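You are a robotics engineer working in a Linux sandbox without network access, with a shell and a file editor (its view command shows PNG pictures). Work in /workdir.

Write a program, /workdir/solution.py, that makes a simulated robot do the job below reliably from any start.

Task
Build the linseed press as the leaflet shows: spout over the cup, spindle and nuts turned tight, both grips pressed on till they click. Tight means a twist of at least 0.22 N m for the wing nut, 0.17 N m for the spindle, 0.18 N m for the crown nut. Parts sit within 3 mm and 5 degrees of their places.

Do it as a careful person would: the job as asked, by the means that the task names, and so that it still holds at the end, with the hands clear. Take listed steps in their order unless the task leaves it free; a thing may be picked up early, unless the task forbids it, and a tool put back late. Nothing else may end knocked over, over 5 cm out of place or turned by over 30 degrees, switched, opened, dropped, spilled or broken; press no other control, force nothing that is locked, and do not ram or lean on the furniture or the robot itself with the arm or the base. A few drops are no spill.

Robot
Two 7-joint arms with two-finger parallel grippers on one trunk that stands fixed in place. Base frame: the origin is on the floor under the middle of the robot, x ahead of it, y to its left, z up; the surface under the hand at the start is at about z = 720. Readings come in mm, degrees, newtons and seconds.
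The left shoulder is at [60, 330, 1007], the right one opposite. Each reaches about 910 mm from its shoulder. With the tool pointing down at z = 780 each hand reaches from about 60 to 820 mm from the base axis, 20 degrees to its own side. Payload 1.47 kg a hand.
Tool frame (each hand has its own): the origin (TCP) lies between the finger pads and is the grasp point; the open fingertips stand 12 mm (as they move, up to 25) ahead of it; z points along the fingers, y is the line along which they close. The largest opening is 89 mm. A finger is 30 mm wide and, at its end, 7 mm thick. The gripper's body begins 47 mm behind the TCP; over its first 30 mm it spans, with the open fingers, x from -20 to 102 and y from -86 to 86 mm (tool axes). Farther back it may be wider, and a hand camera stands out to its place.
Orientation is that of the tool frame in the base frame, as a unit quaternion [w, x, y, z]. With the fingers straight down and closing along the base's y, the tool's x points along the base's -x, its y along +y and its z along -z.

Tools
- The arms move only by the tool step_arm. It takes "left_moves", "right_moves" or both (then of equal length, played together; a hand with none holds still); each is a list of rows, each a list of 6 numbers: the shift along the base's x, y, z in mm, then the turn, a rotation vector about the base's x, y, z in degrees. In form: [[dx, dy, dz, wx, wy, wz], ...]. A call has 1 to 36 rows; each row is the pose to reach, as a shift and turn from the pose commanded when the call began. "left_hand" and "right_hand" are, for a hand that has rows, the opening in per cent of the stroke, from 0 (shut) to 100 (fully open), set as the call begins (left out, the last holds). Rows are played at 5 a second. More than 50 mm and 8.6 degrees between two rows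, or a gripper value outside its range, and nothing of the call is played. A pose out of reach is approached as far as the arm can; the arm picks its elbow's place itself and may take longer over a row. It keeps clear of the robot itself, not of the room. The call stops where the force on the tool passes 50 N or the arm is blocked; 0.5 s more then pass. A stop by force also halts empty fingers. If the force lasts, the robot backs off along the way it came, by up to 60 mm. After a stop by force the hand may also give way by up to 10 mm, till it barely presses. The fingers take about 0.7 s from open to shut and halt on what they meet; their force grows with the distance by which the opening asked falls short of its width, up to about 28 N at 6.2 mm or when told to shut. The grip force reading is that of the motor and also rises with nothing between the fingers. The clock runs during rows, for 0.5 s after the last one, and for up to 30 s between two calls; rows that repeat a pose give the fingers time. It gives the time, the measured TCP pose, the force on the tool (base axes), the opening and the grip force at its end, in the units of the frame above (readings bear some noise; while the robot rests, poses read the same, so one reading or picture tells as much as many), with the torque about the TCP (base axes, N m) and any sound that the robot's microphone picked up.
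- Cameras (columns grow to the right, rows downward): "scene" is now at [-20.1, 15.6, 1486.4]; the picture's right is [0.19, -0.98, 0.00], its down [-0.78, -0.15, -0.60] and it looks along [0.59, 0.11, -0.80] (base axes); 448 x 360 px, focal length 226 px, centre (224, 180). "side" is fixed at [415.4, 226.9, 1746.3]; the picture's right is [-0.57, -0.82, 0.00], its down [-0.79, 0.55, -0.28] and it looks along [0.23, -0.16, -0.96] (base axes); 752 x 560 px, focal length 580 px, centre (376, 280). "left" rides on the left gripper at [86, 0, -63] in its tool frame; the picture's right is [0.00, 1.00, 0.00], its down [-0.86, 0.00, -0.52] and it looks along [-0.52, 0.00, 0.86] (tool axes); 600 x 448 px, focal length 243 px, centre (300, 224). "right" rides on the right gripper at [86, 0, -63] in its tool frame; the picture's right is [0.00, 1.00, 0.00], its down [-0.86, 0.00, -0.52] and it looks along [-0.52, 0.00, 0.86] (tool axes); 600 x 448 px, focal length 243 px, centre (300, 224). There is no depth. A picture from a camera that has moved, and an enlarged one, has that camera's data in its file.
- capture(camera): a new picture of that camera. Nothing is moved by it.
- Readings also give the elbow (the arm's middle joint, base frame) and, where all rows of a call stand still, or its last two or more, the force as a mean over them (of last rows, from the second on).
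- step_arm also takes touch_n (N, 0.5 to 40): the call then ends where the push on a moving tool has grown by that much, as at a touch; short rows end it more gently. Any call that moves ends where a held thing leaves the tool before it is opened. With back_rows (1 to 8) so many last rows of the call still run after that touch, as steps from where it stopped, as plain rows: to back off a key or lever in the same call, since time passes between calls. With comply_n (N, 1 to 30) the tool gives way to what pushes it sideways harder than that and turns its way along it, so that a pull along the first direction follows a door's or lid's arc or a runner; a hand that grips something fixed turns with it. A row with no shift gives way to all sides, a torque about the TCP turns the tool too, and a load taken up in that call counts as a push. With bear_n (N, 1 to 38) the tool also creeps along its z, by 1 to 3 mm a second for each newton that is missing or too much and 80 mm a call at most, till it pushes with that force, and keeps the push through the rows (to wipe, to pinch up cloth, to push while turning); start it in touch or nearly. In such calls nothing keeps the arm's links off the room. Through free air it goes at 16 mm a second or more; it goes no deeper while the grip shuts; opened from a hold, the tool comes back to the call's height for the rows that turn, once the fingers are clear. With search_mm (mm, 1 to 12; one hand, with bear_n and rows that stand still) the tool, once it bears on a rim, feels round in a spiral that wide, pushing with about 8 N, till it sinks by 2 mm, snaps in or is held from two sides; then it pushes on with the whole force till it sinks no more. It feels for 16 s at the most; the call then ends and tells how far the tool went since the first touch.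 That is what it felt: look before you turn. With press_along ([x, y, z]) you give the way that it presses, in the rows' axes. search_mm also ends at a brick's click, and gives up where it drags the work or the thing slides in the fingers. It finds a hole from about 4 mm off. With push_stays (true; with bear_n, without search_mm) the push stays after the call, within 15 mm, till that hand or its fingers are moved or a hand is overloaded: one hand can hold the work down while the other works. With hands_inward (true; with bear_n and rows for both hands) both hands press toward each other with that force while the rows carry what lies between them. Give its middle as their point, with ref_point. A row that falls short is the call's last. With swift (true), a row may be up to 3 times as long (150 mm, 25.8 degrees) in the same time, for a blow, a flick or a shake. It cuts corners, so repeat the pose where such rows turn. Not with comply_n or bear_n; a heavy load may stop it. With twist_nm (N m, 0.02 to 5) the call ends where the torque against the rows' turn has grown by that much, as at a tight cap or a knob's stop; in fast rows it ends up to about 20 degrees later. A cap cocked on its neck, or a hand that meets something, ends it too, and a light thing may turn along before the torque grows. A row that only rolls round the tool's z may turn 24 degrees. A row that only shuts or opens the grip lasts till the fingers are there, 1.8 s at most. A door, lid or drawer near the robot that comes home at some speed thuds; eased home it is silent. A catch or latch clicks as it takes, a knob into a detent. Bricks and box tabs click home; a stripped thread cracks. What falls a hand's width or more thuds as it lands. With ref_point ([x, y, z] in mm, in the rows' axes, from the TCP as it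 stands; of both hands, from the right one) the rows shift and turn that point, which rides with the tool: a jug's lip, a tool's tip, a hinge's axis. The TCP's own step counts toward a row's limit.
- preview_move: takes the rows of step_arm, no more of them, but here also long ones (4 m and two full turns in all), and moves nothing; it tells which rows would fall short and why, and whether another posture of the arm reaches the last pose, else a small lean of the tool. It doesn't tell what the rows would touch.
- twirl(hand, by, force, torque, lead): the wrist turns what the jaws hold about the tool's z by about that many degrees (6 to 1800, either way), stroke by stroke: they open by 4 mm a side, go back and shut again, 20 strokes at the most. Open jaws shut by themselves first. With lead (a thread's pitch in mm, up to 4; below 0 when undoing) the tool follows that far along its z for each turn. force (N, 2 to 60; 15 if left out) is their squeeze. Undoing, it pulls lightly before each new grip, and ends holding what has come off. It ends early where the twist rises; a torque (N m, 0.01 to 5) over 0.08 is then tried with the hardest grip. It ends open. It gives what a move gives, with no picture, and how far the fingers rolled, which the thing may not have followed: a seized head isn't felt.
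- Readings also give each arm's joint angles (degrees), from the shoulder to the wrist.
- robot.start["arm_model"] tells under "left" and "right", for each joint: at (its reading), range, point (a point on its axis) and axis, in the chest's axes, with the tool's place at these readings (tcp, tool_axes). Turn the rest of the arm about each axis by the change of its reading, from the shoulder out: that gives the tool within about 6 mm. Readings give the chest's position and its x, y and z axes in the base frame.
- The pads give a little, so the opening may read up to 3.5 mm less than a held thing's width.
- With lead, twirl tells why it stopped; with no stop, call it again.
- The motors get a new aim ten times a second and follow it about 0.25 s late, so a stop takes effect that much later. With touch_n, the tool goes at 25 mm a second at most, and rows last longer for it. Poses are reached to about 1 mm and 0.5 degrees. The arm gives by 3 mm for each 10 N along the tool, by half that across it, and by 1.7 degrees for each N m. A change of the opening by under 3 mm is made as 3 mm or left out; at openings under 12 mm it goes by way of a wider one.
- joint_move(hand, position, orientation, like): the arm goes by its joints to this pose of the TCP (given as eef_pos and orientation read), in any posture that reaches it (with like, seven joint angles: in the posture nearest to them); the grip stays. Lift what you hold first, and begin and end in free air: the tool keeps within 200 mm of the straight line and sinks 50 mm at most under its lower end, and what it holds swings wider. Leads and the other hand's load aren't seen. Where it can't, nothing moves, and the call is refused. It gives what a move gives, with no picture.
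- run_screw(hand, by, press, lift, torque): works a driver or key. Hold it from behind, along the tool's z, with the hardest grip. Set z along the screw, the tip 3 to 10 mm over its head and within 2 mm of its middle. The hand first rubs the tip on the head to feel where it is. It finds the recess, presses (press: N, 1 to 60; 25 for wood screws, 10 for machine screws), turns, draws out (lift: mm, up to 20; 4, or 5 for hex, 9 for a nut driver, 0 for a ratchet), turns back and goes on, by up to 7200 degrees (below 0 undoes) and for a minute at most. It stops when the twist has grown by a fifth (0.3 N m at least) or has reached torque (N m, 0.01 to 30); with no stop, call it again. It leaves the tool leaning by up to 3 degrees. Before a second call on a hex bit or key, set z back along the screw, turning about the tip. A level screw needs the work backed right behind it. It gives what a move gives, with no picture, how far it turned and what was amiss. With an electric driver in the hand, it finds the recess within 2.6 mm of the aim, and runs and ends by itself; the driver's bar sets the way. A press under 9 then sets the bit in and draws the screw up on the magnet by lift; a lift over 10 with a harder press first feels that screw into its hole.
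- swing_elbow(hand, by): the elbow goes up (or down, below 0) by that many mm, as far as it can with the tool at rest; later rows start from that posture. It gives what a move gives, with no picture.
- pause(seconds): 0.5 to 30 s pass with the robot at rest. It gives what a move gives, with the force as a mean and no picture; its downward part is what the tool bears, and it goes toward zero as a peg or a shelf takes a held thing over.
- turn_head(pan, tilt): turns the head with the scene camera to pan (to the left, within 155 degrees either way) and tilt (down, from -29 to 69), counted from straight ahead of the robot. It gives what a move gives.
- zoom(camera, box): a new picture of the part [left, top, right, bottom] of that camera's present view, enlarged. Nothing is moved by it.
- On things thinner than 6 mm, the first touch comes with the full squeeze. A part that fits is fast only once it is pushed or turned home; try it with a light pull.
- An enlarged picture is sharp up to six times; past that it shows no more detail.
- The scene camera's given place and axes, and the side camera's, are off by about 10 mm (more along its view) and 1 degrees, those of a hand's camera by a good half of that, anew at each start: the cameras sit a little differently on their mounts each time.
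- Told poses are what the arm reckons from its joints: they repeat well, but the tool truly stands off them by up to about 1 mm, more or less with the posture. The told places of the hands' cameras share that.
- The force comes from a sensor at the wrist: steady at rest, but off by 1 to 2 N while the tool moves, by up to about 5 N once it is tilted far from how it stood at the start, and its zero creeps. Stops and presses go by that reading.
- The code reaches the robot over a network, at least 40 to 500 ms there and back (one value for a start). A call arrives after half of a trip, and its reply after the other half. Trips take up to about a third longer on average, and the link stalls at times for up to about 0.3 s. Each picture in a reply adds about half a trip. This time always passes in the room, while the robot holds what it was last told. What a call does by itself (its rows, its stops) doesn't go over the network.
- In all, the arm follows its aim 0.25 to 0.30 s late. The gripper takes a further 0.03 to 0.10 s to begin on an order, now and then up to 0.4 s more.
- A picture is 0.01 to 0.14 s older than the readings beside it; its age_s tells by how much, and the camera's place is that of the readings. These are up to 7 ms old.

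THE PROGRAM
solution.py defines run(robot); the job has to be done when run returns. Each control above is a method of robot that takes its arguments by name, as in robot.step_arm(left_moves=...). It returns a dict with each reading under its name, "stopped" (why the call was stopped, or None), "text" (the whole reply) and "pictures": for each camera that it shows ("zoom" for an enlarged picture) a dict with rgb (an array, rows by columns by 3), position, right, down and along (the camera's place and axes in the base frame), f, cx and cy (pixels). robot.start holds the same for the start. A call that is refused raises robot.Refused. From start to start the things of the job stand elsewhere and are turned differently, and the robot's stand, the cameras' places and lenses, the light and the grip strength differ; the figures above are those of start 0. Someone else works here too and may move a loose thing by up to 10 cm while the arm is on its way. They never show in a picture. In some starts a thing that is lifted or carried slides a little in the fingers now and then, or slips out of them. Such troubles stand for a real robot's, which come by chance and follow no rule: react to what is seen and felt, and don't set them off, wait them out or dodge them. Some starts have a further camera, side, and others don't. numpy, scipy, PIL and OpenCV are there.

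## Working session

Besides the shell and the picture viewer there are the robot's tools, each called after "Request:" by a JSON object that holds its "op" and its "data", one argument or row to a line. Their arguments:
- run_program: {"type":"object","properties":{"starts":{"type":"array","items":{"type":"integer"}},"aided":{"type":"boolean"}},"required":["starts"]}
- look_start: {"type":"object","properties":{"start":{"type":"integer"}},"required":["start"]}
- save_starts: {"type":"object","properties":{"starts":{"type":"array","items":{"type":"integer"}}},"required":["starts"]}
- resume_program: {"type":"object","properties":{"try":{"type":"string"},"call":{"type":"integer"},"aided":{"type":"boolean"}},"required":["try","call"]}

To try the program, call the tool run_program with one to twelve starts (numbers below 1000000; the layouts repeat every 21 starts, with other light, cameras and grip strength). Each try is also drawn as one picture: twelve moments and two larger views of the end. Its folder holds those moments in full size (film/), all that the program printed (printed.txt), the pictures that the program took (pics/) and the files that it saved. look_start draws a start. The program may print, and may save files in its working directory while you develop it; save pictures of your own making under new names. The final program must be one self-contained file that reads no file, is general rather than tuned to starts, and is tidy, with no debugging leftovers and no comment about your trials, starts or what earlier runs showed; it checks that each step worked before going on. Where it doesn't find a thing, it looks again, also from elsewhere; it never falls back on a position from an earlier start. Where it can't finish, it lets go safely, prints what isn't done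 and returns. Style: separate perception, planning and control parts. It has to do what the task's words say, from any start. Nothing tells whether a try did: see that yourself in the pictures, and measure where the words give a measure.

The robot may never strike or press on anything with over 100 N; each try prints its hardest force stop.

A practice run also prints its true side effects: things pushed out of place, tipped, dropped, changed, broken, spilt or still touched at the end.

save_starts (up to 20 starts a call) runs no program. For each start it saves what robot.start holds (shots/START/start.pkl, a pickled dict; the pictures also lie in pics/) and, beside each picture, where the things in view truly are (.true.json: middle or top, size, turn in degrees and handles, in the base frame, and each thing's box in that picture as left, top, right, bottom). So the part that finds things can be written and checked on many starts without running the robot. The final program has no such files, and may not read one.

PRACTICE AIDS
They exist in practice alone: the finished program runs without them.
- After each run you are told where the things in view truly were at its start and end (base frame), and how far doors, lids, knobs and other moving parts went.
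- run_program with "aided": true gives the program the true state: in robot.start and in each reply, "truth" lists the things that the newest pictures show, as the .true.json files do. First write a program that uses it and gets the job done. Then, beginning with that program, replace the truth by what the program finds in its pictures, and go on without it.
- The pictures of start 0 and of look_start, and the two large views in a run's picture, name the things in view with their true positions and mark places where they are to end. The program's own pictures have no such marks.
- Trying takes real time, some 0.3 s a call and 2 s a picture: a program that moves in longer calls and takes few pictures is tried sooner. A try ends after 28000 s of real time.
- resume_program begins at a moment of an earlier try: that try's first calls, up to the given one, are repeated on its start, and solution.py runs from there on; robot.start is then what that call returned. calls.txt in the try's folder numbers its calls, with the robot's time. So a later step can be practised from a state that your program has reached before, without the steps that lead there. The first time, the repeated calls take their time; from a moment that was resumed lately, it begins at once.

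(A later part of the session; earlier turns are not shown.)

```bash
cd /workdir; cat src/c_edges.py
```

```text
# =============================================================================
# Perception: fitting shapes to the edges in pictures
# =============================================================================

class View:
    """A picture with the place of its camera and the things known to stand in the way."""

    def __init__(self, picture, camera, blockers=()):
        self.rgb = picture["rgb"]
        self.camera = camera
        self.focal = float(picture["f"])
        self.centre = np.array([picture["cx"], picture["cy"]], float) - 0.5
        self.size = np.array(self.rgb.shape[1::-1])
        self.blockers = list(blockers)
        self.tone = cv2.GaussianBlur(np.sqrt(self.rgb.astype(np.float32) + 6), (0, 0), 0.8)
        slope = np.linalg.norm(self.tone[::3, 2::3] - self.tone[::3, :-2:3], axis=2) / 2
        self.noise = max(float(np.quantile(slope, 0.35)), 0.012)
        self.oriented = {}

    def around(self, points, margin):
        """The piece of this view that shows the points, with a margin in pixels."""
        pixels = self.project(points)
        low = np.clip(pixels.min(0) - margin, 0, self.size - 16).astype(int)
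        high = np.clip(pixels.max(0) + margin, low + 16, self.size).astype(int)
        piece = copy.copy(self)
        piece.rgb, piece.tone = (np.array(image[low[1]:high[1], low[0]:high[0]]) for image in (self.rgb, self.tone))
        piece.centre, piece.size, piece.oriented = self.centre - low, high - low, {}
        return piece

    @property
    def eye(self):
        return self.camera[:3, 3]

    def project(self, points, camera=None):
        camera = self.camera if camera is None else camera
        local = (np.asarray(points, float) - camera[:3, 3]) @ camera[:3, :3]
        return self.centre + self.focal * local[..., :2] / np.maximum(local[..., 2:], 1e-3)

    def shows(self, points, margin=4):
        pixels = self.project(points)
        ahead = (points - self.eye) @ self.camera[:3, 2] > 10
        return ahead & np.all((pixels > margin) & (pixels < self.size - 1 - margin), axis=-1)

    def hidden(self, points):
        hidden = np.zeros(len(points), bool)
        for shape, pose in self.blockers:
            back = inverse(pose)
            hidden[~hidden] = shape.hides(apply(back, points[~hidden]), apply(back, self.eye))
        return hidden

    def pixel_size(self, point):
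        return max((point - self.eye) @ self.camera[:3, 2], 10.0) / self.focal

    def on_level(self, pixel, z):
        """Where the ray through a pixel meets a level plane."""
        ray = self.camera[:3, :3] @ np.append((np.asarray(pixel) - self.centre) / self.focal, 1)
        return self.eye + ray * (z - self.eye[2]) / ray[2]

    def sample(self, pixels, image=None):
        grid = np.ascontiguousarray(pixels.reshape(len(pixels), -1, 2), np.float32)
        values = cv2.remap(self.tone if image is None else image, grid, None, cv2.INTER_LINEAR,
                           borderMode=cv2.BORDER_REPLICATE)
        return values.reshape(*pixels.shape[:-1], -1)

    def edge_maps(self, shrink):
        """For eight directions, how clearly an edge with that normal runs near each pixel."""
        if shrink not in self.oriented:
            tone = cv2.resize(self.tone, None, fx=1 / shrink, fy=1 / shrink, interpolation=cv2.INTER_AREA)
            gx, gy = (cv2.Sobel(tone, cv2.CV_32F, *order) / 8 for order in ((1, 0), (0, 1)))
            xx, xy, yy = (gx * gx).sum(2), (gx * gy).sum(2), (gy * gy).sum(2)
            strength = np.sqrt(xx + yy)
            around = cv2.blur(strength, (9, 9))
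            clear = strength ** 2 / (strength ** 2 + around ** 2 + (2.5 * self.noise) ** 2)
            direction = np.arctan2(2 * xy, xx - yy)
            maps = [clear * np.maximum(np.cos(direction - k * np.pi / 4), 0) ** 3 for k in range(8)]
            self.oriented[shrink] = [cv2.GaussianBlur(cv2.dilate(m.astype(np.float32), np.ones((2, 2))), (0, 0), 0.7)
                                     for m in maps]
        return self.oriented[shrink]


class Outline:
    """The edge points of a shape that a view should show, and the edges really found near them."""

    def __init__(self, view, shape, pose, spacing=5.0):
        self.view = view
        eye = apply(inverse(pose), view.eye)
        step = max(spacing * view.pixel_size(apply(pose, shape.middle)), 0.4)
        points, tangents = shape.edges(eye, step)
        keep = view.shows(apply(pose, points))
        keep[keep] = ~shape.hides(points[keep], eye)
        keep[keep] = ~view.hidden(apply(pose, points[keep]))
        self.points, self.tangents = points[keep], tangents[keep]
        self.lay(pose)

    def __len__(self):
        return len(self.points)

    def lay(self, pose):
        self.pixels = self.view.project(apply(pose, self.points))
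        self.along = unit(self.view.project(apply(pose, self.points + 0.1 * self.tangents)) - self.pixels)
        self.normals = self.along[:, ::-1] * (1, -1)

    def search(self, reach):
        """Finds, along each normal, the sub-pixel offsets of edges and how clear they are."""
        across = np.arange(-reach - 2, reach + 3.0)
        grid = (self.pixels[:, None, None] + across[None, :, None, None] * self.normals[:, None, None]
                + np.arange(-3, 4, 1.5)[None, None, :, None] * self.along[:, None, None])
        profile = self.view.sample(grid).mean(2)
        slope = np.linalg.norm(profile[:, 2:] - profile[:, :-2], axis=2) / 2
        before, middle, after = slope[:, :-2], slope[:, 1:-1], slope[:, 2:]
        peak = (middle >= before) & (middle > after)
        self.offsets = across[2:-2] + 0.5 * (before - after) / np.minimum(before - 2 * middle + after, -1e-6) * peak
        floor = 2.2 * self.view.noise + 0.15 * slope.max(1, keepdims=True)
        self.clarity = peak * middle ** 4 / (middle ** 4 + floor ** 4)

    def pull(self, at, spread):
        """For model edges at these offsets: the way to the edges that match them, and their weight."""
        gap = self.offsets - at[:, None]
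        weight = self.clarity * np.exp(-0.5 * (gap / spread) ** 2)
        total = weight.sum(1)
        return (weight * gap).sum(1) / np.maximum(total, 1e-9), total / (total + 0.15)

    def agreement(self):
        """For each edge point, how well an edge of the picture lies right on it."""
        self.search(3)
        return (self.clarity * np.exp(-0.5 * (self.offsets / 1.2) ** 2)).max(1)

    def votes(self, reach, shrink):
        """The mean edge response for each shift of the whole outline by up to reach shrunk pixels."""
        maps = self.view.edge_maps(shrink)
        rows, columns = maps[0].shape
        total = np.zeros((2 * reach + 1, 2 * reach + 1), np.float32)
        kinds = np.round(np.arctan2(self.normals[:, 1], self.normals[:, 0]) * 8 / np.pi).astype(int) % 8
        weights = (np.bincount(kinds)[kinds] + 3.0) ** -0.5
        corners = np.round((self.pixels + 0.5) / shrink).astype(int) - reach
        for (u, v), kind, weight in zip(corners, kinds, weights / weights.sum()):
            u0, v0, u1, v1 = max(u, 0), max(v, 0), min(u + len(total), columns), min(v + len(total), rows)
            if u1 > u0 and v1 > v0:
                total[v0 - v:v1 - v, u0 - u:u1 - u] += weight * maps[kind][v0:v1, u0:u1]
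        return total


def adjust(scene, slack, spreads=(4.0, 2.5, 1.5, 1.0)):
    """Finds the parameters that lay the model's edges on those of the pictures.

    scene(parameters) lists (view, camera, shape, pose); slack tells how far each parameter may
    be off zero. Returns the parameters, the share of edges that agree and the number of points.
    """
    slack = np.asarray(slack, float)
    values = np.zeros(len(slack))
    outlines = []
    for index, spread in enumerate(spreads):
        items = scene(values)
        if index in (0, 2):
            outlines = [Outline(view, shape, view.camera @ inverse(camera) @ pose)
                        for view, camera, shape, pose in items]
        used = [k for k, outline in enumerate(outlines) if len(outline)]
        if not used:
            return values, 0.0, 0
        nudged = [scene(values + 0.01 * step) for step in np.eye(len(values))]
        slopes = []
        for k in used:
            outline, (view, camera, _, pose) = outlines[k], items[k]
            outline.lay(view.camera @ inverse(camera) @ pose)
            outline.search(int(2.5 * spread) + 2)
            pixels = np.array([view.project(apply(other[k][3], outline.points), other[k][1]) for other in nudged])
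            slopes.append(((pixels - outline.pixels) * outline.normals).sum(2).T / 0.01)
        slope = np.vstack(slopes)
        change = np.zeros(len(values))
        for _ in range(6):
            gap, weight = map(np.concatenate, zip(*(outlines[k].pull(s @ change, spread)
                                                    for k, s in zip(used, slopes))))
            weight = weight / spread ** 2
            matrix = slope.T @ (weight[:, None] * slope) + np.diag(slack ** -2)
            change += np.linalg.solve(matrix, slope.T @ (weight * gap) - (values + change) / slack ** 2)
        values = values + change
    agreement = []
    for outline, (view, camera, _, pose) in zip(outlines, scene(values)):
        if len(outline):
            outline.lay(view.camera @ inverse(camera) @ pose)
            agreement.append(outline.agreement())
    agreement = np.concatenate(agreement)
    return values, float(agreement.mean()), len(agreement)


class Fit:
    """A pose found for a shape, with the share of its edge points that the pictures confirm."""

    CHANCE = 0.35  # about the share that a wrong pose can reach

    def __init__(self, pose, score=0.0, points=0):
        self.pose, self.score, self.points = pose, score, points

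    @property
    def evidence(self):
        return (self.score - self.CHANCE) * self.points

    @property
    def sure(self):
        return self.score > 0.5 and self.evidence > 20


def refine(views, shape, pose, slack, axes=None, spreads=(4.0, 2.5, 1.5, 1.0)):
    """Fits a pose that is nearly right. slack: three shifts and three turns along the given axes."""
    axes = np.eye(3) if axes is None else axes[:3, :3]
    slack = np.asarray(slack, float)
    free = slack > 0
    pivot = apply(pose, shape.middle)

    def placed(values):
        step = np.zeros(6)
        step[free] = values
        return moved(turned_about(pose, pivot, axes @ step[3:]), axes @ step[:3])

    def scene(values):
        at = placed(values)
        return [(view, view.camera, shape, at) for view in views]

    values, score, points = adjust(scene, slack[free], spreads)
    return Fit(placed(values), score, points)


def sweep(view, shape, poses, reach, plane=(X, Y), keep=3):
    """Slides each pose by up to reach in a plane and returns the best few places, best first."""
    found = []
    for pose in poses:
        middle = apply(pose, shape.middle)
        size = view.pixel_size(middle)
        shrink = int(np.clip(round(0.5 / size), 1, 4))
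        outline = Outline(view, shape, pose, spacing=4.0 * shrink)
        if len(outline) < 12:
            continue
        middle = apply(pose, outline.points.mean(0))
        slope = np.column_stack([view.project(middle + way) - view.project(middle) for way in plane])
        span = int(min(reach * np.abs(slope).sum(1).max() / shrink, 110)) + 1
        votes = outline.votes(span, shrink)
        rows, columns = np.nonzero(votes >= cv2.dilate(votes, np.ones((5, 5))))
        steps = np.linalg.solve(slope, np.array([columns - span, rows - span], float) * shrink).T
        scores = votes[rows, columns] * (np.linalg.norm(steps, axis=1) <= reach)
        found += [Fit(moved(pose, steps[k] @ np.array(plane)), float(scores[k]), len(outline))
                  for k in np.argsort(-scores)[:keep] if scores[k] > 0]
    return sorted(found, key=lambda fit: -fit.score)[:keep]


def locate(view, shape, poses, reach, slack, axes=None, keep=3):
    """Searches about the given poses, in the plane of the first two axes, and returns the best fit."""
    plane = (X, Y) if axes is None else axes[:3, :2].T
    fits = [refine([view], shape, rough.pose, slack, axes) for rough in sweep(view, shape, poses, reach, plane, keep)]
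    return max(fits, key=lambda fit: fit.score, default=Fit(poses[0]))


def follow(view, shape, pose, reach, slack, turns=(0,)):
    """Fits a shape that should have this pose, and searches round it where that does not fit well."""
    fit, middle = refine([view], shape, pose, slack), apply(pose, shape.middle)
    planes = [(X, Y)]
    if unit(view.eye - middle)[2] < 0.6:
        planes.append((unit(np.cross(view.eye - middle, Z)), Z))
    poses = [turned_about(pose, middle, angle * Z) for angle in turns]
    for plane in planes if fit.score < 0.82 else ():
        others = [refine([view], shape, rough.pose, slack) for rough in sweep(view, shape, poses, reach, plane)]
        other = max(others, key=lambda other: other.score, default=fit)
        if other.score > fit.score + 0.03 and other.evidence > fit.evidence:
            fit = other
    return fit


def refine_in_all(views, shape, pose, slack):
    """Fits a pose to views from several sides, which may disagree by a trifle. slack is along the shape's axes."""
    pose = refine(views, shape, pose, slack, pose, (9.0, 6.0, 4.0, 3.0)).pose
    fits = [refine([view], shape, pose, (0.6, 0.6, 0.3, 0, 0, 0)) for view in views]
    points = sum(fit.points for fit in fits)
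    return Fit(pose, sum(fit.score * fit.points for fit in fits) / max(points, 1), points)
```

```bash
cd /workdir; cat src/d_detect.py src/e_eyes.py
```

```text
# =============================================================================
# Perception: finding parts on the table
# =============================================================================

COLOURS = ("table", "edge", "steel", "green", "brass", "wood", "other", "glare", "unseen")
LIKENESS = {("steel", "glare"): 1, ("steel", "edge"): 0.7, ("brass", "glare"): 0.9, ("brass", "steel"): 0.25,
            ("brass", "wood"): 0.4, ("green", "steel"): 0.2, ("wood", "brass"): 0.4}
KIT_RADIUS = 430.0  # mm round the base within which its parts are expected
PLAN_CELL = 2.0  # mm, the grain of the views from straight above in which parts are sought


def likeness(kind):
    """For each label, how well it goes with a part of that kind."""
    return np.array([LIKENESS.get((kind.colour, name), kind.colour == name) for name in COLOURS], np.float32)


def silhouette(view, shape, pose, grow=1.5):
    """The pixels that a shape covers, grown by some mm."""
    mask = np.zeros(view.size[::-1], np.uint8)
    points = apply(pose, shape.surface)
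    points = points[view.shows(points, margin=0)]
    if len(points):
        columns, rows = np.round(view.project(points)).astype(int).T
        mask[rows, columns] = 1
        size = 2 * int(min(np.ceil(grow / view.pixel_size(points.mean(0))), 25)) + 1
        mask = cv2.dilate(mask, disc(size))
    return mask > 0


def stitched(tiles):
    """One picture from rows of equally enlarged pictures that adjoin, with their exposure evened out."""
    def gain(a, b):
        return np.median((a + 1.0) / (b + 1.0), axis=0)

    def joined(pieces, axis):
        for k in range(1, len(pieces)):
            pieces[k] = pieces[k] * gain(pieces[k - 1].take(-1, axis), pieces[k].take(0, axis)).astype(np.float32)
        return np.concatenate(pieces, axis)

    rgb = joined([joined([tile["rgb"].astype(np.float32) for tile in row], 1) for row in tiles], 0)
    return dict(tiles[0][0], rgb=np.clip(rgb, 0, 255).astype(np.uint8))


def table_hue(red, blue):
    """The table's hue among these: it is the bluest thing that fills much of a picture."""
    blueness = blue - red
    table = np.abs(blueness - np.percentile(blueness, 82)) < 0.06
    for _ in range(3):
        hue = np.median(red[table]), np.median(blue[table])
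        table |= np.hypot(red - hue[0], blue - hue[1]) < 0.06
    return hue


def colours(view):
    """Labels each pixel by its hue against that of the blue table, which shadows leave alone.

    A sharp edge in the table's hue is that of a shadow, or of steel that mirrors the table.
    """
    smooth = cv2.GaussianBlur(view.rgb.astype(np.float32), (0, 0), 1.3) + 4
    red, blue = np.log(smooth[..., 0] / smooth[..., 1]), np.log(smooth[..., 2] / smooth[..., 1])
    lit = smooth[..., 1] >= np.percentile(smooth[..., 1], 15)
    table = table_hue(red[lit][::7], blue[lit][::7])
    red, blue = red - table[0], blue - table[1]
    slope = np.hypot(*np.gradient(np.log(smooth.mean(2) + 20)))
    tests = {
        "other": red > 0.85,
        "green": (red + blue < -0.14) & (red < 0.11),
        "brass": (blue < -0.34) & (blue < -0.12 - 1.45 * red),
        "wood": red > 0.31,
        "glare": (red - blue > 0.13) & (smooth[..., 0] > 235),
        "steel": red - blue > 0.13,
        "edge": slope > 0.025 + 3 * np.median(slope),
    }
    labels = np.select(list(tests.values()), [COLOURS.index(name) for name in tests], 0).astype(np.uint8)
    for shape, pose in view.blockers:
        labels[silhouette(view, shape, pose)] = COLOURS.index("unseen")
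    return labels


def from_above(view, labels, z, low, high, cell=PLAN_CELL):
    """The labels as they would lie on a level plane, indexed by x and y from the low corner."""
    lens = np.array([[view.focal, 0, view.centre[0]], [0, view.focal, view.centre[1]], [0, 0, 1]])
    plane = np.column_stack([cell * Y, cell * X, np.array([low[0], low[1], z]) - view.eye])
    mapping = lens @ view.camera[:3, :3].T @ plane
    rows, columns = (np.subtract(high, low) / cell).astype(int)
    return cv2.warpPerspective(labels, mapping, (columns, rows), flags=cv2.WARP_INVERSE_MAP | cv2.INTER_NEAREST,
                               borderValue=COLOURS.index("unseen"))


@functools.cache
def stencil(kind, rest, angle):
    """A part seen from above: weights that add up to 1 on it, the same round it, and its mean height."""
    points = apply(kind.resting(0, 0, angle, rest), kind.shape.surface)
    half = int(np.abs(points[:, :2]).max() / PLAN_CELL) + 7
    tops = np.zeros((2 * half + 1, 2 * half + 1), np.float32)
    np.maximum.at(tops, tuple(np.round(points[:, :2] / PLAN_CELL).astype(int).T + half), points[:, 2])
    body = (tops > 0).astype(np.uint8)
    away = cv2.distanceTransform(1 - body, cv2.DIST_L2, 3) * PLAN_CELL
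    around = (away > 3) & (away < 11)
    return *((mask / mask.sum()).astype(np.float32) for mask in (body, around)), float(points[:, 2].mean())


def proposals(view, labels, kind, rests, low, high):
    """Poses at which a patch of the part's colour, with bare table round it, has about its size and form."""
    found = []
    for rest in rests:
        angles = kind.headings(rest, 10 if np.ptp(kind.shape.corners, axis=0).max() > 70 else 20)
        plan = from_above(view, labels, stencil(kind, rest, angles[0])[2], low, high)
        own = likeness(kind)[plan]
        crowd = 0.5 * own + np.array([name not in ("table", "edge", "unseen") for name in COLOURS], np.float32)[plan]
        answers = np.array([
            cv2.filter2D(own, -1, body, borderType=cv2.BORDER_CONSTANT) - cv2.filter2D(crowd, -1, around)
            for body, around, _ in (stencil(kind, rest, angle) for angle in angles)])
        best = answers.max(0)
        for i, j in zip(*np.nonzero((best >= cv2.dilate(best, np.ones((13, 13)))) & (best > 0.18))):
            x, y = low[0] + PLAN_CELL * i, low[1] + PLAN_CELL * j
            likely = [k for k in np.argsort(-answers[:, i, j])[:6] if answers[k, i, j] > best[i, j] - 0.15]
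            found.append((float(best[i, j]), [kind.resting(x, y, angles[k], rest) for k in likely]))
    return sorted(found, key=lambda entry: -entry[0])


def on_table_slack(kind, pose, height=1.5):
    """The ways in which a resting part can be off its guessed pose."""
    turning = kind.period or 10 < lean(pose) < 170
    return 4, 4, height, 0, 0, 8 * bool(turning)


class Thing:
    """A part or fixture: where it was last known to be, and where it last rested.

    A studied one has been seen closely from two sides. shifts counts how often a hand has laid it aside,
    and dead_ends lists the spots where it has been sought since it was lost.
    """

    def __init__(self, kind, pose, score=1.0, studied=False):
        self.kind, self.score, self.studied = kind, score, studied
        self.shifts, self.dead_ends = 0, []
        self.rest_at(pose)

    def rest_at(self, pose):
        """Notes a resting pose. One that is a trifle over or under the table is put right on it."""
        afloat = apply(pose, self.kind.shape.surface)[:, 2].min() - TABLE
        self.pose = self.rested = moved(pose, -afloat * Z) if afloat < 4 else pose

    @property
    def middle(self):
        return apply(self.pose, self.kind.shape.middle)

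    @property
    def points(self):
        return apply(self.pose, self.kind.shape.surface)

    @property
    def convincing(self):
        return self.score > (0.55 if self.kind.soft else 0.6 if self.kind.colour == "brass" else 0.68)

    def overlaps(self, other):
        """Whether the two would share much of their ground."""
        if norm((self.middle - other.middle)[:2]) > self.kind.shape.radius + other.kind.shape.radius:
            return False
        mine, theirs = (np.unique((thing.points[::3, :2] // 4) @ (4096, 1)) for thing in (self, other))
        return len(np.intersect1d(mine, theirs)) > 0.3 * min(len(mine), len(theirs))


def sight(view, labels, kinds, low, high, tumbled=False):
    """What could be parts of these kinds in one view, within the given corners of the table."""
    seen = np.array([view.on_level(corner, TABLE) for corner in itertools.product(*zip((0, 0), view.size))])
    if np.all((seen - view.eye) @ view.camera[:3, 2] > 0):
        low, high = np.maximum(low, seen.min(0)[:2]), np.minimum(high, seen.max(0)[:2])
    if np.any(np.subtract(high, low) < 30):
        return []
    labels = labels.copy()
    things = []
    for kind in kinds:
        rests = kind.rests if tumbled else kind.rests[:kind.usual]
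        certain, tries = [], (2 + kind.count) * (1 + tumbled)
        for match, poses in proposals(view, labels, kind, rests, low, high):
            if not tries or len(certain) == kind.count:
                break
            if any(Thing(kind, poses[0]).overlaps(other) for other in certain):
                continue
            tries -= 1
            piece = view.around(np.vstack([apply(pose, kind.shape.corners) for pose in poses]), 30)
            fit = locate(piece, kind.shape, poses, 15, on_table_slack(kind, poses[0]), keep=2)
            whole = view.shows(apply(fit.pose, kind.shape.surface[::50])).mean()
            middle = apply(fit.pose, kind.shape.middle)
            level = middle[2] + poses[0][2, 3] - fit.pose[2, 3]
            pose = moved(fit.pose, view.on_level(view.project(middle), level) - middle)
            things.append(Thing(kind, pose, float((fit.score + 0.5 * match) / 1.5 * min(1, 0.4 + 0.7 * whole))))
            if things[-1].score > 0.7:
                labels[silhouette(view, kind.shape, fit.pose, 2.5)] = COLOURS.index("unseen")
                certain.append(things[-1])
    return things


def choose(candidates, wanted, taken, least):
    """The likeliest candidates with at least that score that leave each other room, as many of each kind as wanted.

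    A candidate counts for more where several views agree on it, and for less far off the base.
    """
    bases = [thing for thing in (*taken, *sorted(candidates, key=lambda thing: -thing.score)) if thing.kind is BASE]

    def support(thing):
        scores = sorted((other.score for other in candidates if other.kind is thing.kind
                         and norm(other.middle - thing.middle) < 5 and other is not thing), reverse=True)
        astray = max(norm(thing.middle - bases[0].middle) - KIT_RADIUS, 0) if bases else 0
        return thing.score + 0.15 * min(sum(scores[:1]), thing.score) - 0.001 * astray

    chosen = []
    for thing in sorted(candidates, key=support, reverse=True):
        if (thing.score > least and sum(other.kind is thing.kind for other in chosen) < wanted.get(thing.kind, 0)
                and not any(thing.overlaps(other) for other in (*taken, *chosen))):
            chosen.append(thing)
    return chosen


def colour_share(view, kind, pose):
    """Whether enough of what a part would cover has its colour, from 0 to 1."""
    if kind.colour == "steel":
        return 1.0
    points = apply(pose, kind.shape.surface[::25])
    points = points[view.shows(points) & ~view.hidden(points)]
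    if not len(points):
        return 0.0
    red, green, blue = view.sample(view.project(points), view.rgb)[:, :3].astype(float).T + 4
    own = green > 0.98 * blue if kind.colour == "green" else red > 0.98 * blue
    return min(1.0, 2 * own.mean())


def strays(view, kind, things):
    """Patches of a part's colour that none of the things accounts for: how unlike the part each is, and where."""
    bare = copy.copy(view)
    bare.blockers = view.blockers[:1]
    own = likeness(kind)[colours(bare)] > 0.8
    covered = np.zeros(own.shape, bool)
    for thing in things:
        mask = silhouette(view, thing.kind.shape, thing.pose, 3)
        covered |= mask
        if thing.kind.colour == kind.colour or (thing.kind.colour, kind.colour) == ("brass", "steel"):
            own &= ~mask
        elif thing.kind is BASE and kind.colour == "steel":
            own &= ~silhouette(view, Shape(*BASE.shape.solids[1:3]), thing.pose, 3)
    grain = disc(int(2.5 / view.pixel_size(view.on_level(view.size / 2, TABLE))) | 1)
    own = cv2.morphologyEx(cv2.morphologyEx(own.astype(np.uint8), cv2.MORPH_CLOSE, grain), cv2.MORPH_OPEN, grain)
    count, patches, facts, centres = cv2.connectedComponentsWithStats(own)
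    usual = np.count_nonzero(stencil(kind, kind.rests[0], 0)[0]) * PLAN_CELL ** 2
    found = []
    for k in range(1, count):
        ratio = facts[k, cv2.CC_STAT_AREA] * view.pixel_size(view.on_level(centres[k], TABLE)) ** 2 / usual
        if 0.15 < ratio < 5:
            ray = np.array([view.on_level(centres[k], z) for z in np.arange(TABLE, TABLE + 260, 3)])
            found.append((abs(np.log(ratio)) + 0.6 * covered[patches == k].mean(), ray[np.argmin(view.hidden(ray))]))
    return found


def identify(views, kind, spot, guesses=()):
    """How a part lies on the surface at a spot, from close views of several sides.

    The guesses and the rests that it has on a flat top are tried first, then all ways of leaning.
    """
    levels = {0.0, max(round(spot[2] - TABLE), 0)} if spot[2] < TABLE + 25 else {spot[2] - TABLE}
    slack = (5, 5, 5, 7, 7, 7 * bool(kind.period))

    def best(attitudes, step, keep):
        rough = []
        for (rest, spin), level in itertools.product(attitudes, levels):
            poses = [moved(kind.resting(*spot[:2], angle, rest, spin), level * Z)
                     for angle in kind.headings(rest, step)]
            rough += sweep(views[0], kind.shape, poses, 20 + 0.3 * kind.shape.radius, keep=2)
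        rough.sort(key=lambda fit: -fit.score * fit.points ** 0.2)
        return [refine_in_all(views, kind.shape, fit.pose, slack) for fit in rough[:keep]]

    def evidence(fit):
        return fit.evidence * min(colour_share(view, kind, fit.pose) for view in views)

    fits = [refine_in_all(views, kind.shape, pose, np.multiply(slack, 0.4)) for pose in guesses]
    fits += best([(rest, 0) for rest in kind.rests], 6 if kind.shape.radius > 45 else 12, 16)
    if max(fits, key=evidence, default=Fit(None)).score < 0.7:
        leans = range(12, 91 if kind.two_ended else 180, 13)
        spins = range(0, kind.period, kind.period // 6) if kind.period else (0,)
        fits += best(itertools.product(leans, spins), 15, 12)
    fit = max(fits, key=evidence, default=Fit(None))
    return fit if fit.sure and evidence(fit) > 0.6 * fit.evidence else None


def sight_in_hand(view, kind, tool, in_hand):
    """Fits a held part, which can have slid and turned between the pads. The pose is in the base frame."""
    slack, pads = (2, 0.3, 2, 0.4, 3, 2 * bool(kind.period)), apply(tool, 16 * Z)
    fit = refine([view], kind.shape, tool @ in_hand, slack, tool)
    if fit.score > 0.7:
        return fit

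    def turned(angles):
        return [turned_about(tool @ in_hand, pads, angle * tool[:3, 1]) for angle in angles]

    guesses = [moved(pose, depth * tool[:3, 2]) for pose in turned((0, -6, 6, -13, 13, -22, 22)) for depth in (0, 6)]
    nearby = [(refine([view], kind.shape, pose, slack, tool), 0.04) for pose in turned((-4, 4))]
    farther = [(refine([view], kind.shape, rough.pose, (5, 0.3, 5, 0.4, 6, slack[5]), tool), 0.09)
               for rough in sweep(view, kind.shape, guesses, 12, view.camera[:3, :2].T, keep=5)]
    between_pads = [(other, doubt) for other, doubt in nearby + farther
                    if abs((inverse(tool) @ other.pose - in_hand)[1, 3]) < 2]
    return max([(fit, 0), *between_pads], key=lambda entry: entry[0].score - entry[1])[0]


# =============================================================================
# Perception: the hand cameras, and the map of what stands on the table
# =============================================================================

MAP_LOW, MAP_HIGH = np.array([120.0, -840.0]), np.array([1200.0, 840.0])
FINE, COARSE = 1.5, 6.0  # mm, the cells of the height maps
FRONT_EDGE = 246.0  # nearer the robot than this there is at most the table's rim
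TALLEST = 330.0  # mm over the table, taken for what no picture shows the top of


class Eye:
    """The camera on one hand."""

    def __init__(self, robot, arm):
        self.robot, self.arm = robot, arm
        self.mount = CAMERA_MOUNT
        self.lens = View(robot.start["pictures"][arm.side], CAMERA_MOUNT)

    def enlarged(self, box):
        return self.robot.zoom(camera=self.arm.side, box=[int(v) for v in box])["pictures"]["zoom"]

    def box_round(self, points):
        """The box in the whole picture that shows these points of the tool frame best."""
        pixels = np.clip(self.lens.project(points, self.mount), 0, self.lens.size)
        size = self.lens.size * np.clip((np.ptp(pixels, axis=0) / self.lens.size).max(), 1 / 6, 1)
        low = np.clip((pixels.min(0) + pixels.max(0) - size) / 2, 0, self.lens.size - size)
        return [*low, *(low + size)]

    def share_in_view(self, points):
        self.lens.camera = self.arm.pose @ self.mount
        return self.lens.shows(points).mean()

    def view(self, picture, blockers):
        tool = self.arm.pose
        return View(picture, tool @ self.mount, [(finger_shape(self.arm.width), tool), *blockers])

    def whole(self, blockers=()):
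        return self.view(self.robot.capture(camera=self.arm.side)["pictures"][self.arm.side], blockers)

    def wide(self, blockers=()):
        """A sharp view of the part of the picture that lies ahead of the fingers."""
        tiles = [[self.enlarged((u, v, u + 200, v + 149)) for u in (100, 300)] for v in (10, 159)]
        return self.view(stitched(tiles), blockers)

    def close_up(self, points, margin, blockers=()):
        """An enlarged view of some points and of all within the margin round them."""
        local = apply(inverse(self.arm.pose), points)
        around = np.vstack([local + margin * way for axis in self.mount[:3, :2].T for way in (axis, -axis)])
        return self.view(self.enlarged(self.box_round(around)), blockers)

    def calibrate(self):
        """Finds how the camera sits on the hand from pictures of the fingers. Tells how well they fit."""
        slack = (4, 4, 4, 1, 1, 1)
        self.mount = CAMERA_MOUNT
        self.arm.open_to(11)
        shots = [(View(self.enlarged((170, 215, 430, 409)), CAMERA_MOUNT), finger_shape(self.arm.width))]
        depths = [frame(depth * CAMERA_MOUNT[:3, 2]) for depth in range(-9, 10, 3)]
        rough = locate(*shots[0], depths, 18, slack, CAMERA_MOUNT, keep=4).pose
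        self.mount = inverse(rough) @ CAMERA_MOUNT
        for width, sides in ((11, (0,)), (49, (-1, 1)), (STROKE, (-1, 1))):
            self.arm.open_to(width)
            for side in sides:
                tip = np.array([0, side * width / 2, fingertip(width)])
                box = self.box_round(tip + list(itertools.product((-22, 22), (-22, 22), (-34, 8))))
                shots.append((View(self.enlarged(box), CAMERA_MOUNT), finger_shape(self.arm.width)))

        def hand(values):
            return moved(turned_about(rough, np.zeros(3), values[3:]), values[:3])

        values, score, _ = adjust(lambda values: [(view, CAMERA_MOUNT, shape, hand(values)) for view, shape in shots],
                                  slack, (10, 7, 5, 3, 2, 1.5, 1))
        self.mount = inverse(hand(values)) @ CAMERA_MOUNT
        return score


def unknown_heights(views, things):
    """A coarse height map of whatever hides the table in all views and is none of the things."""
    free = []
    for view in views:
        labels = colours(view)
        _, patches, facts, _ = cv2.connectedComponentsWithStats((labels <= COLOURS.index("edge")).astype(np.uint8))
        seen = (patches > 0) & (facts[patches, cv2.CC_STAT_AREA] > 0.004 * labels.size)
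        free.append(seen.astype(np.uint8))
        for thing in things:
            pixels = cv2.findNonZero(silhouette(view, thing.kind.shape, thing.pose, 4).astype(np.uint8))
            if pixels is not None:
                cv2.fillConvexPoly(free[-1], cv2.convexHull(pixels), 1)

    def carved(height):
        return np.any([from_above(view, seen, TABLE + height, MAP_LOW + COARSE / 2, MAP_HIGH + COARSE / 2, COARSE) == 1
                       for view, seen in zip(views, free)], axis=0)

    solid = cv2.morphologyEx((~carved(0)).astype(np.uint8), cv2.MORPH_OPEN, np.ones((2, 2))) > 0
    solid[:int((FRONT_EDGE - MAP_LOW[0]) / COARSE)] = False
    heights = np.full(solid.shape, TABLE, np.float32)
    for height in np.arange(10, TALLEST + 1, 10):
        heights[solid] = TABLE + height
        solid &= ~carved(height)
    return heights


class Terrain:
    """How high things stand over each spot of the table."""

    def __init__(self, unknown, clouds):
        ratio = round(COARSE / FINE)
        self.fine = np.repeat(np.repeat(unknown, ratio, 0), ratio, 1)
        for points in clouds:
            np.maximum.at(self.fine, self.cells(points, FINE), points[:, 2].astype(np.float32))
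        self.coarse = self.fine.reshape(len(unknown), ratio, -1, ratio).max(axis=(1, 3))
        self.padded = {}

    @staticmethod
    def cells(points, cell):
        last = np.round((MAP_HIGH - MAP_LOW) / cell).astype(int) - 1
        return tuple(np.clip(((points[..., k] - MAP_LOW[k]) / cell).astype(int), 0, last[k]) for k in (0, 1))

    def room(self, points, margin):
        """How far each point could sink before a ball of that radius round it meets something."""
        cell, heights = (FINE, self.fine) if margin < 9 else (COARSE, self.coarse)
        if margin not in self.padded:
            self.padded[margin] = np.max([cv2.dilate(heights, disc(2 * round(margin * across / cell) + 1)) + margin * up
                                          for across, up in ((1, 0.5), (0.8, 0.85), (0.45, 1))], axis=0)
        return points[..., 2] - self.padded[margin][self.cells(points, cell)]

    def clear(self, poses, points, margin):
        """For each pose, whether all these points of its frame keep the margin."""
        poses = np.asarray(poses, np.float32)
        answers = [self.room(points @ some[:, :3, :3].transpose(0, 2, 1) + some[:, None, :3, 3], margin).min(1) > 0
                   for some in np.split(poses, range(400, len(poses), 400))]
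        return np.concatenate(answers)
```

```bash
cd /workdir; cat src/i_scene.py src/j_steps.py
```

```text
# =============================================================================
# Perception: what is known of the table, kept up to date
# =============================================================================

BENCH_LOW, BENCH_HIGH = np.array([210.0, -620.0]), np.array([1020.0, 620.0])


class Scene:
    """The base with the parts built onto it, the things that lie about, and the unknown rest.

    lost lists the parts that have to be sought.
    """

    def __init__(self):
        self.base = None
        self.built = []
        self.loose = []
        self.lost = []
        self.unknown = np.full(np.round((MAP_HIGH - MAP_LOW) / COARSE).astype(int), TABLE + TALLEST, np.float32)

    @property
    def things(self):
        return [self.base] * bool(self.base) + self.built + self.loose

    def terrain(self, *without):
        """The heights of all things; a lost part counts both where it last was and where it last rested."""
        ghosts = [apply(pose, thing.kind.shape.surface) for thing in self.lost for pose in (thing.pose, thing.rested)]
        return Terrain(self.unknown, ghosts + [thing.points for thing in self.things if thing not in without])

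    def blockers(self, *without):
        return [(thing.kind.shape, thing.pose) for thing in self.things if thing not in without]

    def missing(self):
        """How many things of each kind are not accounted for."""
        counts = {kind: kind.count - sum(thing.kind is kind for thing in self.things) for kind in KINDS}
        return {kind: count for kind, count in counts.items() if count > 0}

    def add(self, thing):
        """Notes a loose thing, in the place of the unknown lump that it may have been."""
        self.loose.append(thing)
        points = thing.points
        ground = np.zeros(self.unknown.shape, np.uint8)
        ground[Terrain.cells(points, COARSE)] = 1
        self.unknown[(cv2.dilate(ground, np.ones((7, 7))) > 0) & (self.unknown < points[:, 2].max() + 40)] = TABLE

    def lose(self, thing):
        for things in (self.loose, self.built):
            if thing in things:
                things.remove(thing)
        self.lost.append(thing)

    def move_base(self, pose):
        before = self.base.pose
        self.base.rest_at(pose)
        for thing in self.built:
            thing.rest_at(self.base.pose @ inverse(before) @ thing.pose)

    def is_cluttered(self, spot):
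        return self.unknown[Terrain.cells(spot, COARSE)] > TABLE

    def score_in(self, views, thing):
        """How well the best of the views bears a thing out, or None if none of them has it in sight."""
        scores = []
        for view in views:
            if view.shows(apply(thing.pose, thing.kind.shape.corners)).all():
                piece = view.around(thing.points[::20], 25)
                piece.blockers = view.blockers[:1] + self.blockers(thing)
                if piece.hidden(thing.points[::40]).mean() < 0.4:
                    scores.append(refine([piece], thing.kind.shape, thing.pose, (2, 2, 1, 0, 0, 0)).score)
        return max(scores, default=None)

    def take_stock(self, views, except_for=None, least=0.4):
        """Forgets the things that are gone from their places, and adds the missing ones that the views show."""
        self.loose = [thing for thing in self.loose if (self.score_in(views, thing) or 1) > 0.42]
        wanted = {kind: count for kind, count in self.missing().items() if kind is not except_for}
        candidates = []
        for view in views:
            view.blockers[1:] = self.blockers()
            candidates += sight(view, colours(view), list(wanted), BENCH_LOW, BENCH_HIGH)
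        for thing in choose(candidates, wanted, self.things, least):
            if thing.kind is BASE:
                self.base = thing
            else:
                self.add(thing)
            if thing.kind is RACK:
                pillars = [Thing(PILLAR, thing.pose @ shift(x, 0, RACK_TOP)) for x in (-RACK_PEG_X, RACK_PEG_X)]
                pillars.sort(key=lambda pillar: -(self.score_in(views, pillar) or 0))
                self.loose += pillars[:self.missing().get(PILLAR, 0)]

    def hints(self, views, lost):
        """The spots at which the views show something like a lost part, likeliest first."""
        found, kind = [], lost.kind
        for view in views:
            view.blockers[1:] = self.blockers()
            things = sight(view, colours(view), [kind], BENCH_LOW, BENCH_HIGH, tumbled=True)
            found += [(8 * (0.65 - thing.score), np.append(thing.middle[:2], TABLE))
                      for thing in things if thing.score > 0.4]
            found += [(cost, spot) for cost, spot in strays(view, kind, self.things)
                      if np.all(np.clip(spot[:2], BENCH_LOW, BENCH_HIGH) == spot[:2])]

        def doubt(entry):
            cost, spot = entry
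            cost += 1.5 * sum(norm(spot - other) < 20 for other in lost.dead_ends)
            if lost.convincing:
                return cost + 2 * self.is_cluttered(spot) + norm((spot - lost.middle)[:2]) / 250
            return cost + norm((spot - self.base.middle)[:2]) / 250

        spots = []
        for _, spot in sorted(found, key=doubt):
            if all(norm(spot - other) > 20 for other in spots):
                spots.append(spot)
        return spots

    def look_at(self, eye, thing):
        """A close look for a loose thing about where it was. Tells whether it is there."""
        kind, tipped = thing.kind, 10 < lean(thing.pose) < 170
        view = eye.close_up(thing.points[::20], 16, self.blockers(thing))
        turns = (0, -10, 10) if kind.period or tipped else (0,)
        fit = follow(view, kind.shape, thing.pose, 12, on_table_slack(kind, thing.pose), turns)
        if tipped or kind is PILLAR:
            fit = refine([view], kind.shape, fit.pose, (2, 2, 1.5, 4, 4, 4 * bool(kind.period)), fit.pose)
        there = fit.score * colour_share(view, kind, fit.pose) ** 0.5 > (0.42 if thing.studied or kind.soft else 0.56)
        if there:
            thing.rest_at(fit.pose)
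        return there

    def look_at_press(self, eye, blockers, trust=0.3):
        """Follows the base if it is well in sight. False if it is not about where it was.

        Of a small difference, only the trusted share is taken over.
        """
        points = self.base.points[::200]
        if eye.share_in_view(points) < 0.6:
            return True
        view = eye.close_up(points, 15, self.blockers(self.base) + blockers)
        fit = refine([view], BASE.shape, self.base.pose, (3, 3, 0.7, 0, 0, 1.5))
        if fit.score < 0.6:
            fit = follow(view, BASE.shape, self.base.pose, 20, (3, 3, 0.7, 0, 0, 2), range(-9, 10, 3))
        length, angle = distance(fit.pose, self.base.pose)
        if fit.points > 250 and fit.score > 0.62:
            self.move_base(between(self.base.pose, fit.pose, 1 if length > 4.5 or angle > 2.5 else trust))
        return fit.points <= 250 or fit.sure


# =============================================================================
# Planning: the leaflet
# =============================================================================

HOVER = 20.0  # mm between a part and its guide while the hand looks at both
ROD = Shape(Lathe([(0, 120), (3.9, 120, 0), (3.9, 180), (3, ROD_TOP), (0, ROD_TOP)]))
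RODS = Shape(*[solid for x in (-ROD_X, ROD_X) for solid in ROD.placed(shift(x))])
DRIVE = Shape(Lathe([(0, 78), (2.9, 78), (2.9, 91.5), (0, 91.5)], drawn=False), SPINDLE_WITH_DRIVE.solids[1])

# travel: from where the thread first bears to the seat. enough: the twist that the task asks for.
# aim: the twist to go for. stroke and opening: how the fingers get round the part for a new grip.
Thread = collections.namedtuple("Thread", "pitch travel enough aim stroke opening")
WING_NUT_THREAD = Thread(1.25, 7.8, 0.22, 0.42, 180, 50)
SPINDLE_THREAD = Thread(1.75, 10, 0.17, 0.33, 280, 40)
CROWN_THREAD = Thread(1.0, 6.3, 0.18, 0.33, 280, 40)


class Step:
    """One part to fit.

    guide is the shape that leads it in; that stands at place in the frame of the part of step `on`,
    or of the base. seat is the part's pose in the guide's frame; the two first meet `entry` over it.
    The hand brings the part down to `short` over its seat; from there it drops, or is screwed or pressed.
    turned is a shape that shows how the guide has been left turned by the screwing before.
    """

    def __init__(self, kind, guide, seat, entry, on=None, place=np.eye(4), short=0.0,
                 thread=None, snaps=False, turned=None):
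        self.kind, self.guide, self.seat, self.entry, self.on, self.place = kind, guide, seat, entry, on, place
        self.short, self.thread, self.snaps, self.turned = thread.travel if thread else short, thread, snaps, turned
        self.drops = bool(short) and not snaps
        self.period = 0 if thread else kind.period

    def carrier(self, scene):
        return scene.base if self.on is None else scene.built[self.on]

    def guide_pose(self, scene):
        return self.carrier(scene).pose @ self.place

    def seat_pose(self, scene):
        return self.guide_pose(scene) @ self.seat

    def site(self, scene):
        return Site(alike(self.period, self.seat_pose(scene)), self.entry + HOVER - self.short, RELEASE_GAPS,
                    steepest=61.0, short=self.short)

    def height_of(self, pose, scene):
        """How far over its seat a part with this pose is on its guide, or None if it is not on it."""
        seat, middle = self.seat_pose(scene), self.kind.shape.middle
        offset = apply(pose, middle) - apply(frame(seat[:3, 3], pose if self.kind.period else seat), middle)
        tilt = min(lean(pose), 180 - lean(pose)) if self.kind.two_ended else lean(pose)
        askew = self.period and abs(wrap(yaw(pose) - yaw(seat), self.period)) > 8
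        return None if norm(offset[:2]) > 7 or tilt > 7 or askew else offset[2]


ROD_PLACES = [shift(x) for x in (-ROD_X, ROD_X)]
STEPS = [
    Step(CUP, BASE.shape, shift(0, SEAT_Y, 13.7), 5),
    Step(PAN, BASE.shape, shift(z=51.7), 6, short=2),
    Step(PLATE, PAN.shape, shift(z=3), 14, on=1, short=3),
    Step(RING, PLATE.shape, shift(), 14, on=2, short=4.5),
    Step(PUCK, RING.shape, shift(z=12), 10, on=3),
    Step(RING, RING.shape, shift(z=17.9), 18, on=3),
    Step(RING, RING.shape, shift(z=17.9), 4, on=5),
    Step(PISTON, RING.shape, shift(z=0.2), 22, on=6),
    *[Step(PILLAR, ROD, shift(z=13.7), ROD_TOP - 13.7, place=place) for place in ROD_PLACES],
    Step(CROSSHEAD, RODS, shift(z=138.7), ROD_TOP - 138.7),
    *[Step(WASHER, ROD, shift(z=156.3), ROD_TOP - 156.3, place=place) for place in ROD_PLACES],
    *[Step(WING_NUT, ROD, shift(z=162.6), ROD_TOP - 162.6, place=place, thread=WING_NUT_THREAD)
      for place in ROD_PLACES],
    Step(SPINDLE, CROSSHEAD.shape, shift(z=-10.5), 34, on=10, thread=SPINDLE_THREAD),
    Step(BAR, SPINDLE_WITH_DRIVE, shift(z=67.2), 24.3, on=15, turned=DRIVE),
    Step(CROWN, SPINDLE_WITH_DRIVE, shift(z=79.1), 12.4, on=15, thread=CROWN_THREAD),
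    Step(GRIP, BAR.shape, shift(-PIN_X, 0, 11), PIN_TOP - 11, on=16, short=2.5, snaps=True, turned=BAR.shape),
    Step(GRIP, BAR.shape, shift(PIN_X, 0, 11), PIN_TOP - 11, on=16, short=2.5, snaps=True),
]


def hemmed_in(scene, chains, kinds):
    """The loose parts of these kinds that no hand could take in their turn, with the press grown in the way."""
    later, found = copy.copy(scene), []
    later.built, later.loose = list(scene.built), [thing for thing in scene.loose if thing.kind is RACK]
    for step in STEPS[len(scene.built):]:
        last_of_its_kind = all(other.kind is not step.kind for other in STEPS[len(later.built) + 1:])
        for thing in scene.loose if last_of_its_kind and step.kind in kinds else ():
            if thing.kind is step.kind and norm((thing.middle - scene.base.middle)[:2]) < 240:
                terrain = later.terrain()
                sites = picking_site(thing, terrain), staging_site(thing, terrain)
                if not plan_transfer(thing.kind, *sites, terrain, chains, 45):
                    found.append(thing)
        later.built.append(Thing(step.kind, step.seat_pose(later)))
        if step.kind is BAR:
            later.lost = [Thing(BAR, later.built[-1].pose @ turn(z=angle)) for angle in (45, 90, 135)]
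    return found


def base_haul(scene, chains):
    """Where no hand could turn a nut on the far rod: a haul that draws the base a little nearer by the other one."""
    near, far = sorted((apply(scene.base.pose @ place, (0, 0, 0)) for place in ROD_PLACES),
                       key=lambda rod: min(norm((rod - chain.shoulder)[:2]) for chain in chains.values()))
    side = min(chains, key=lambda side: norm((far - chains[side].shoulder)[:2]))
    inward, lengths = -heading(bearing(far - chains[side].shoulder)), np.arange(0, 60, 2)
    uprights = np.vstack([fingertips_at(far + length * inward + (ROD_TOP + HOVER) * Z, 20, (bearing(inward),))
                          for length in lengths])
    within = np.isfinite(chains[side].solve(uprights)[1])
    if within[0]:
        return None
    way = min(lengths[np.argmax(within) or -1] + 14, 49) * inward
    points = scene.base.points
    beside_rod = points[np.linalg.norm((points - near)[:, :2], axis=1) > 6]
    terrain = Terrain(scene.unknown, [beside_rod, *(thing.points for thing in scene.loose)])
    poses = fingertips_at(near + (ROD_TOP - 60) * Z, 8, bearing(inward) + np.array([90, -90]))
    found = best_reach(poses, 0, 30, terrain, {side: chains[side]}, ((0, 0, 70), way))
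    return found and Haul(side, poses[found[1]], 30, way)
```

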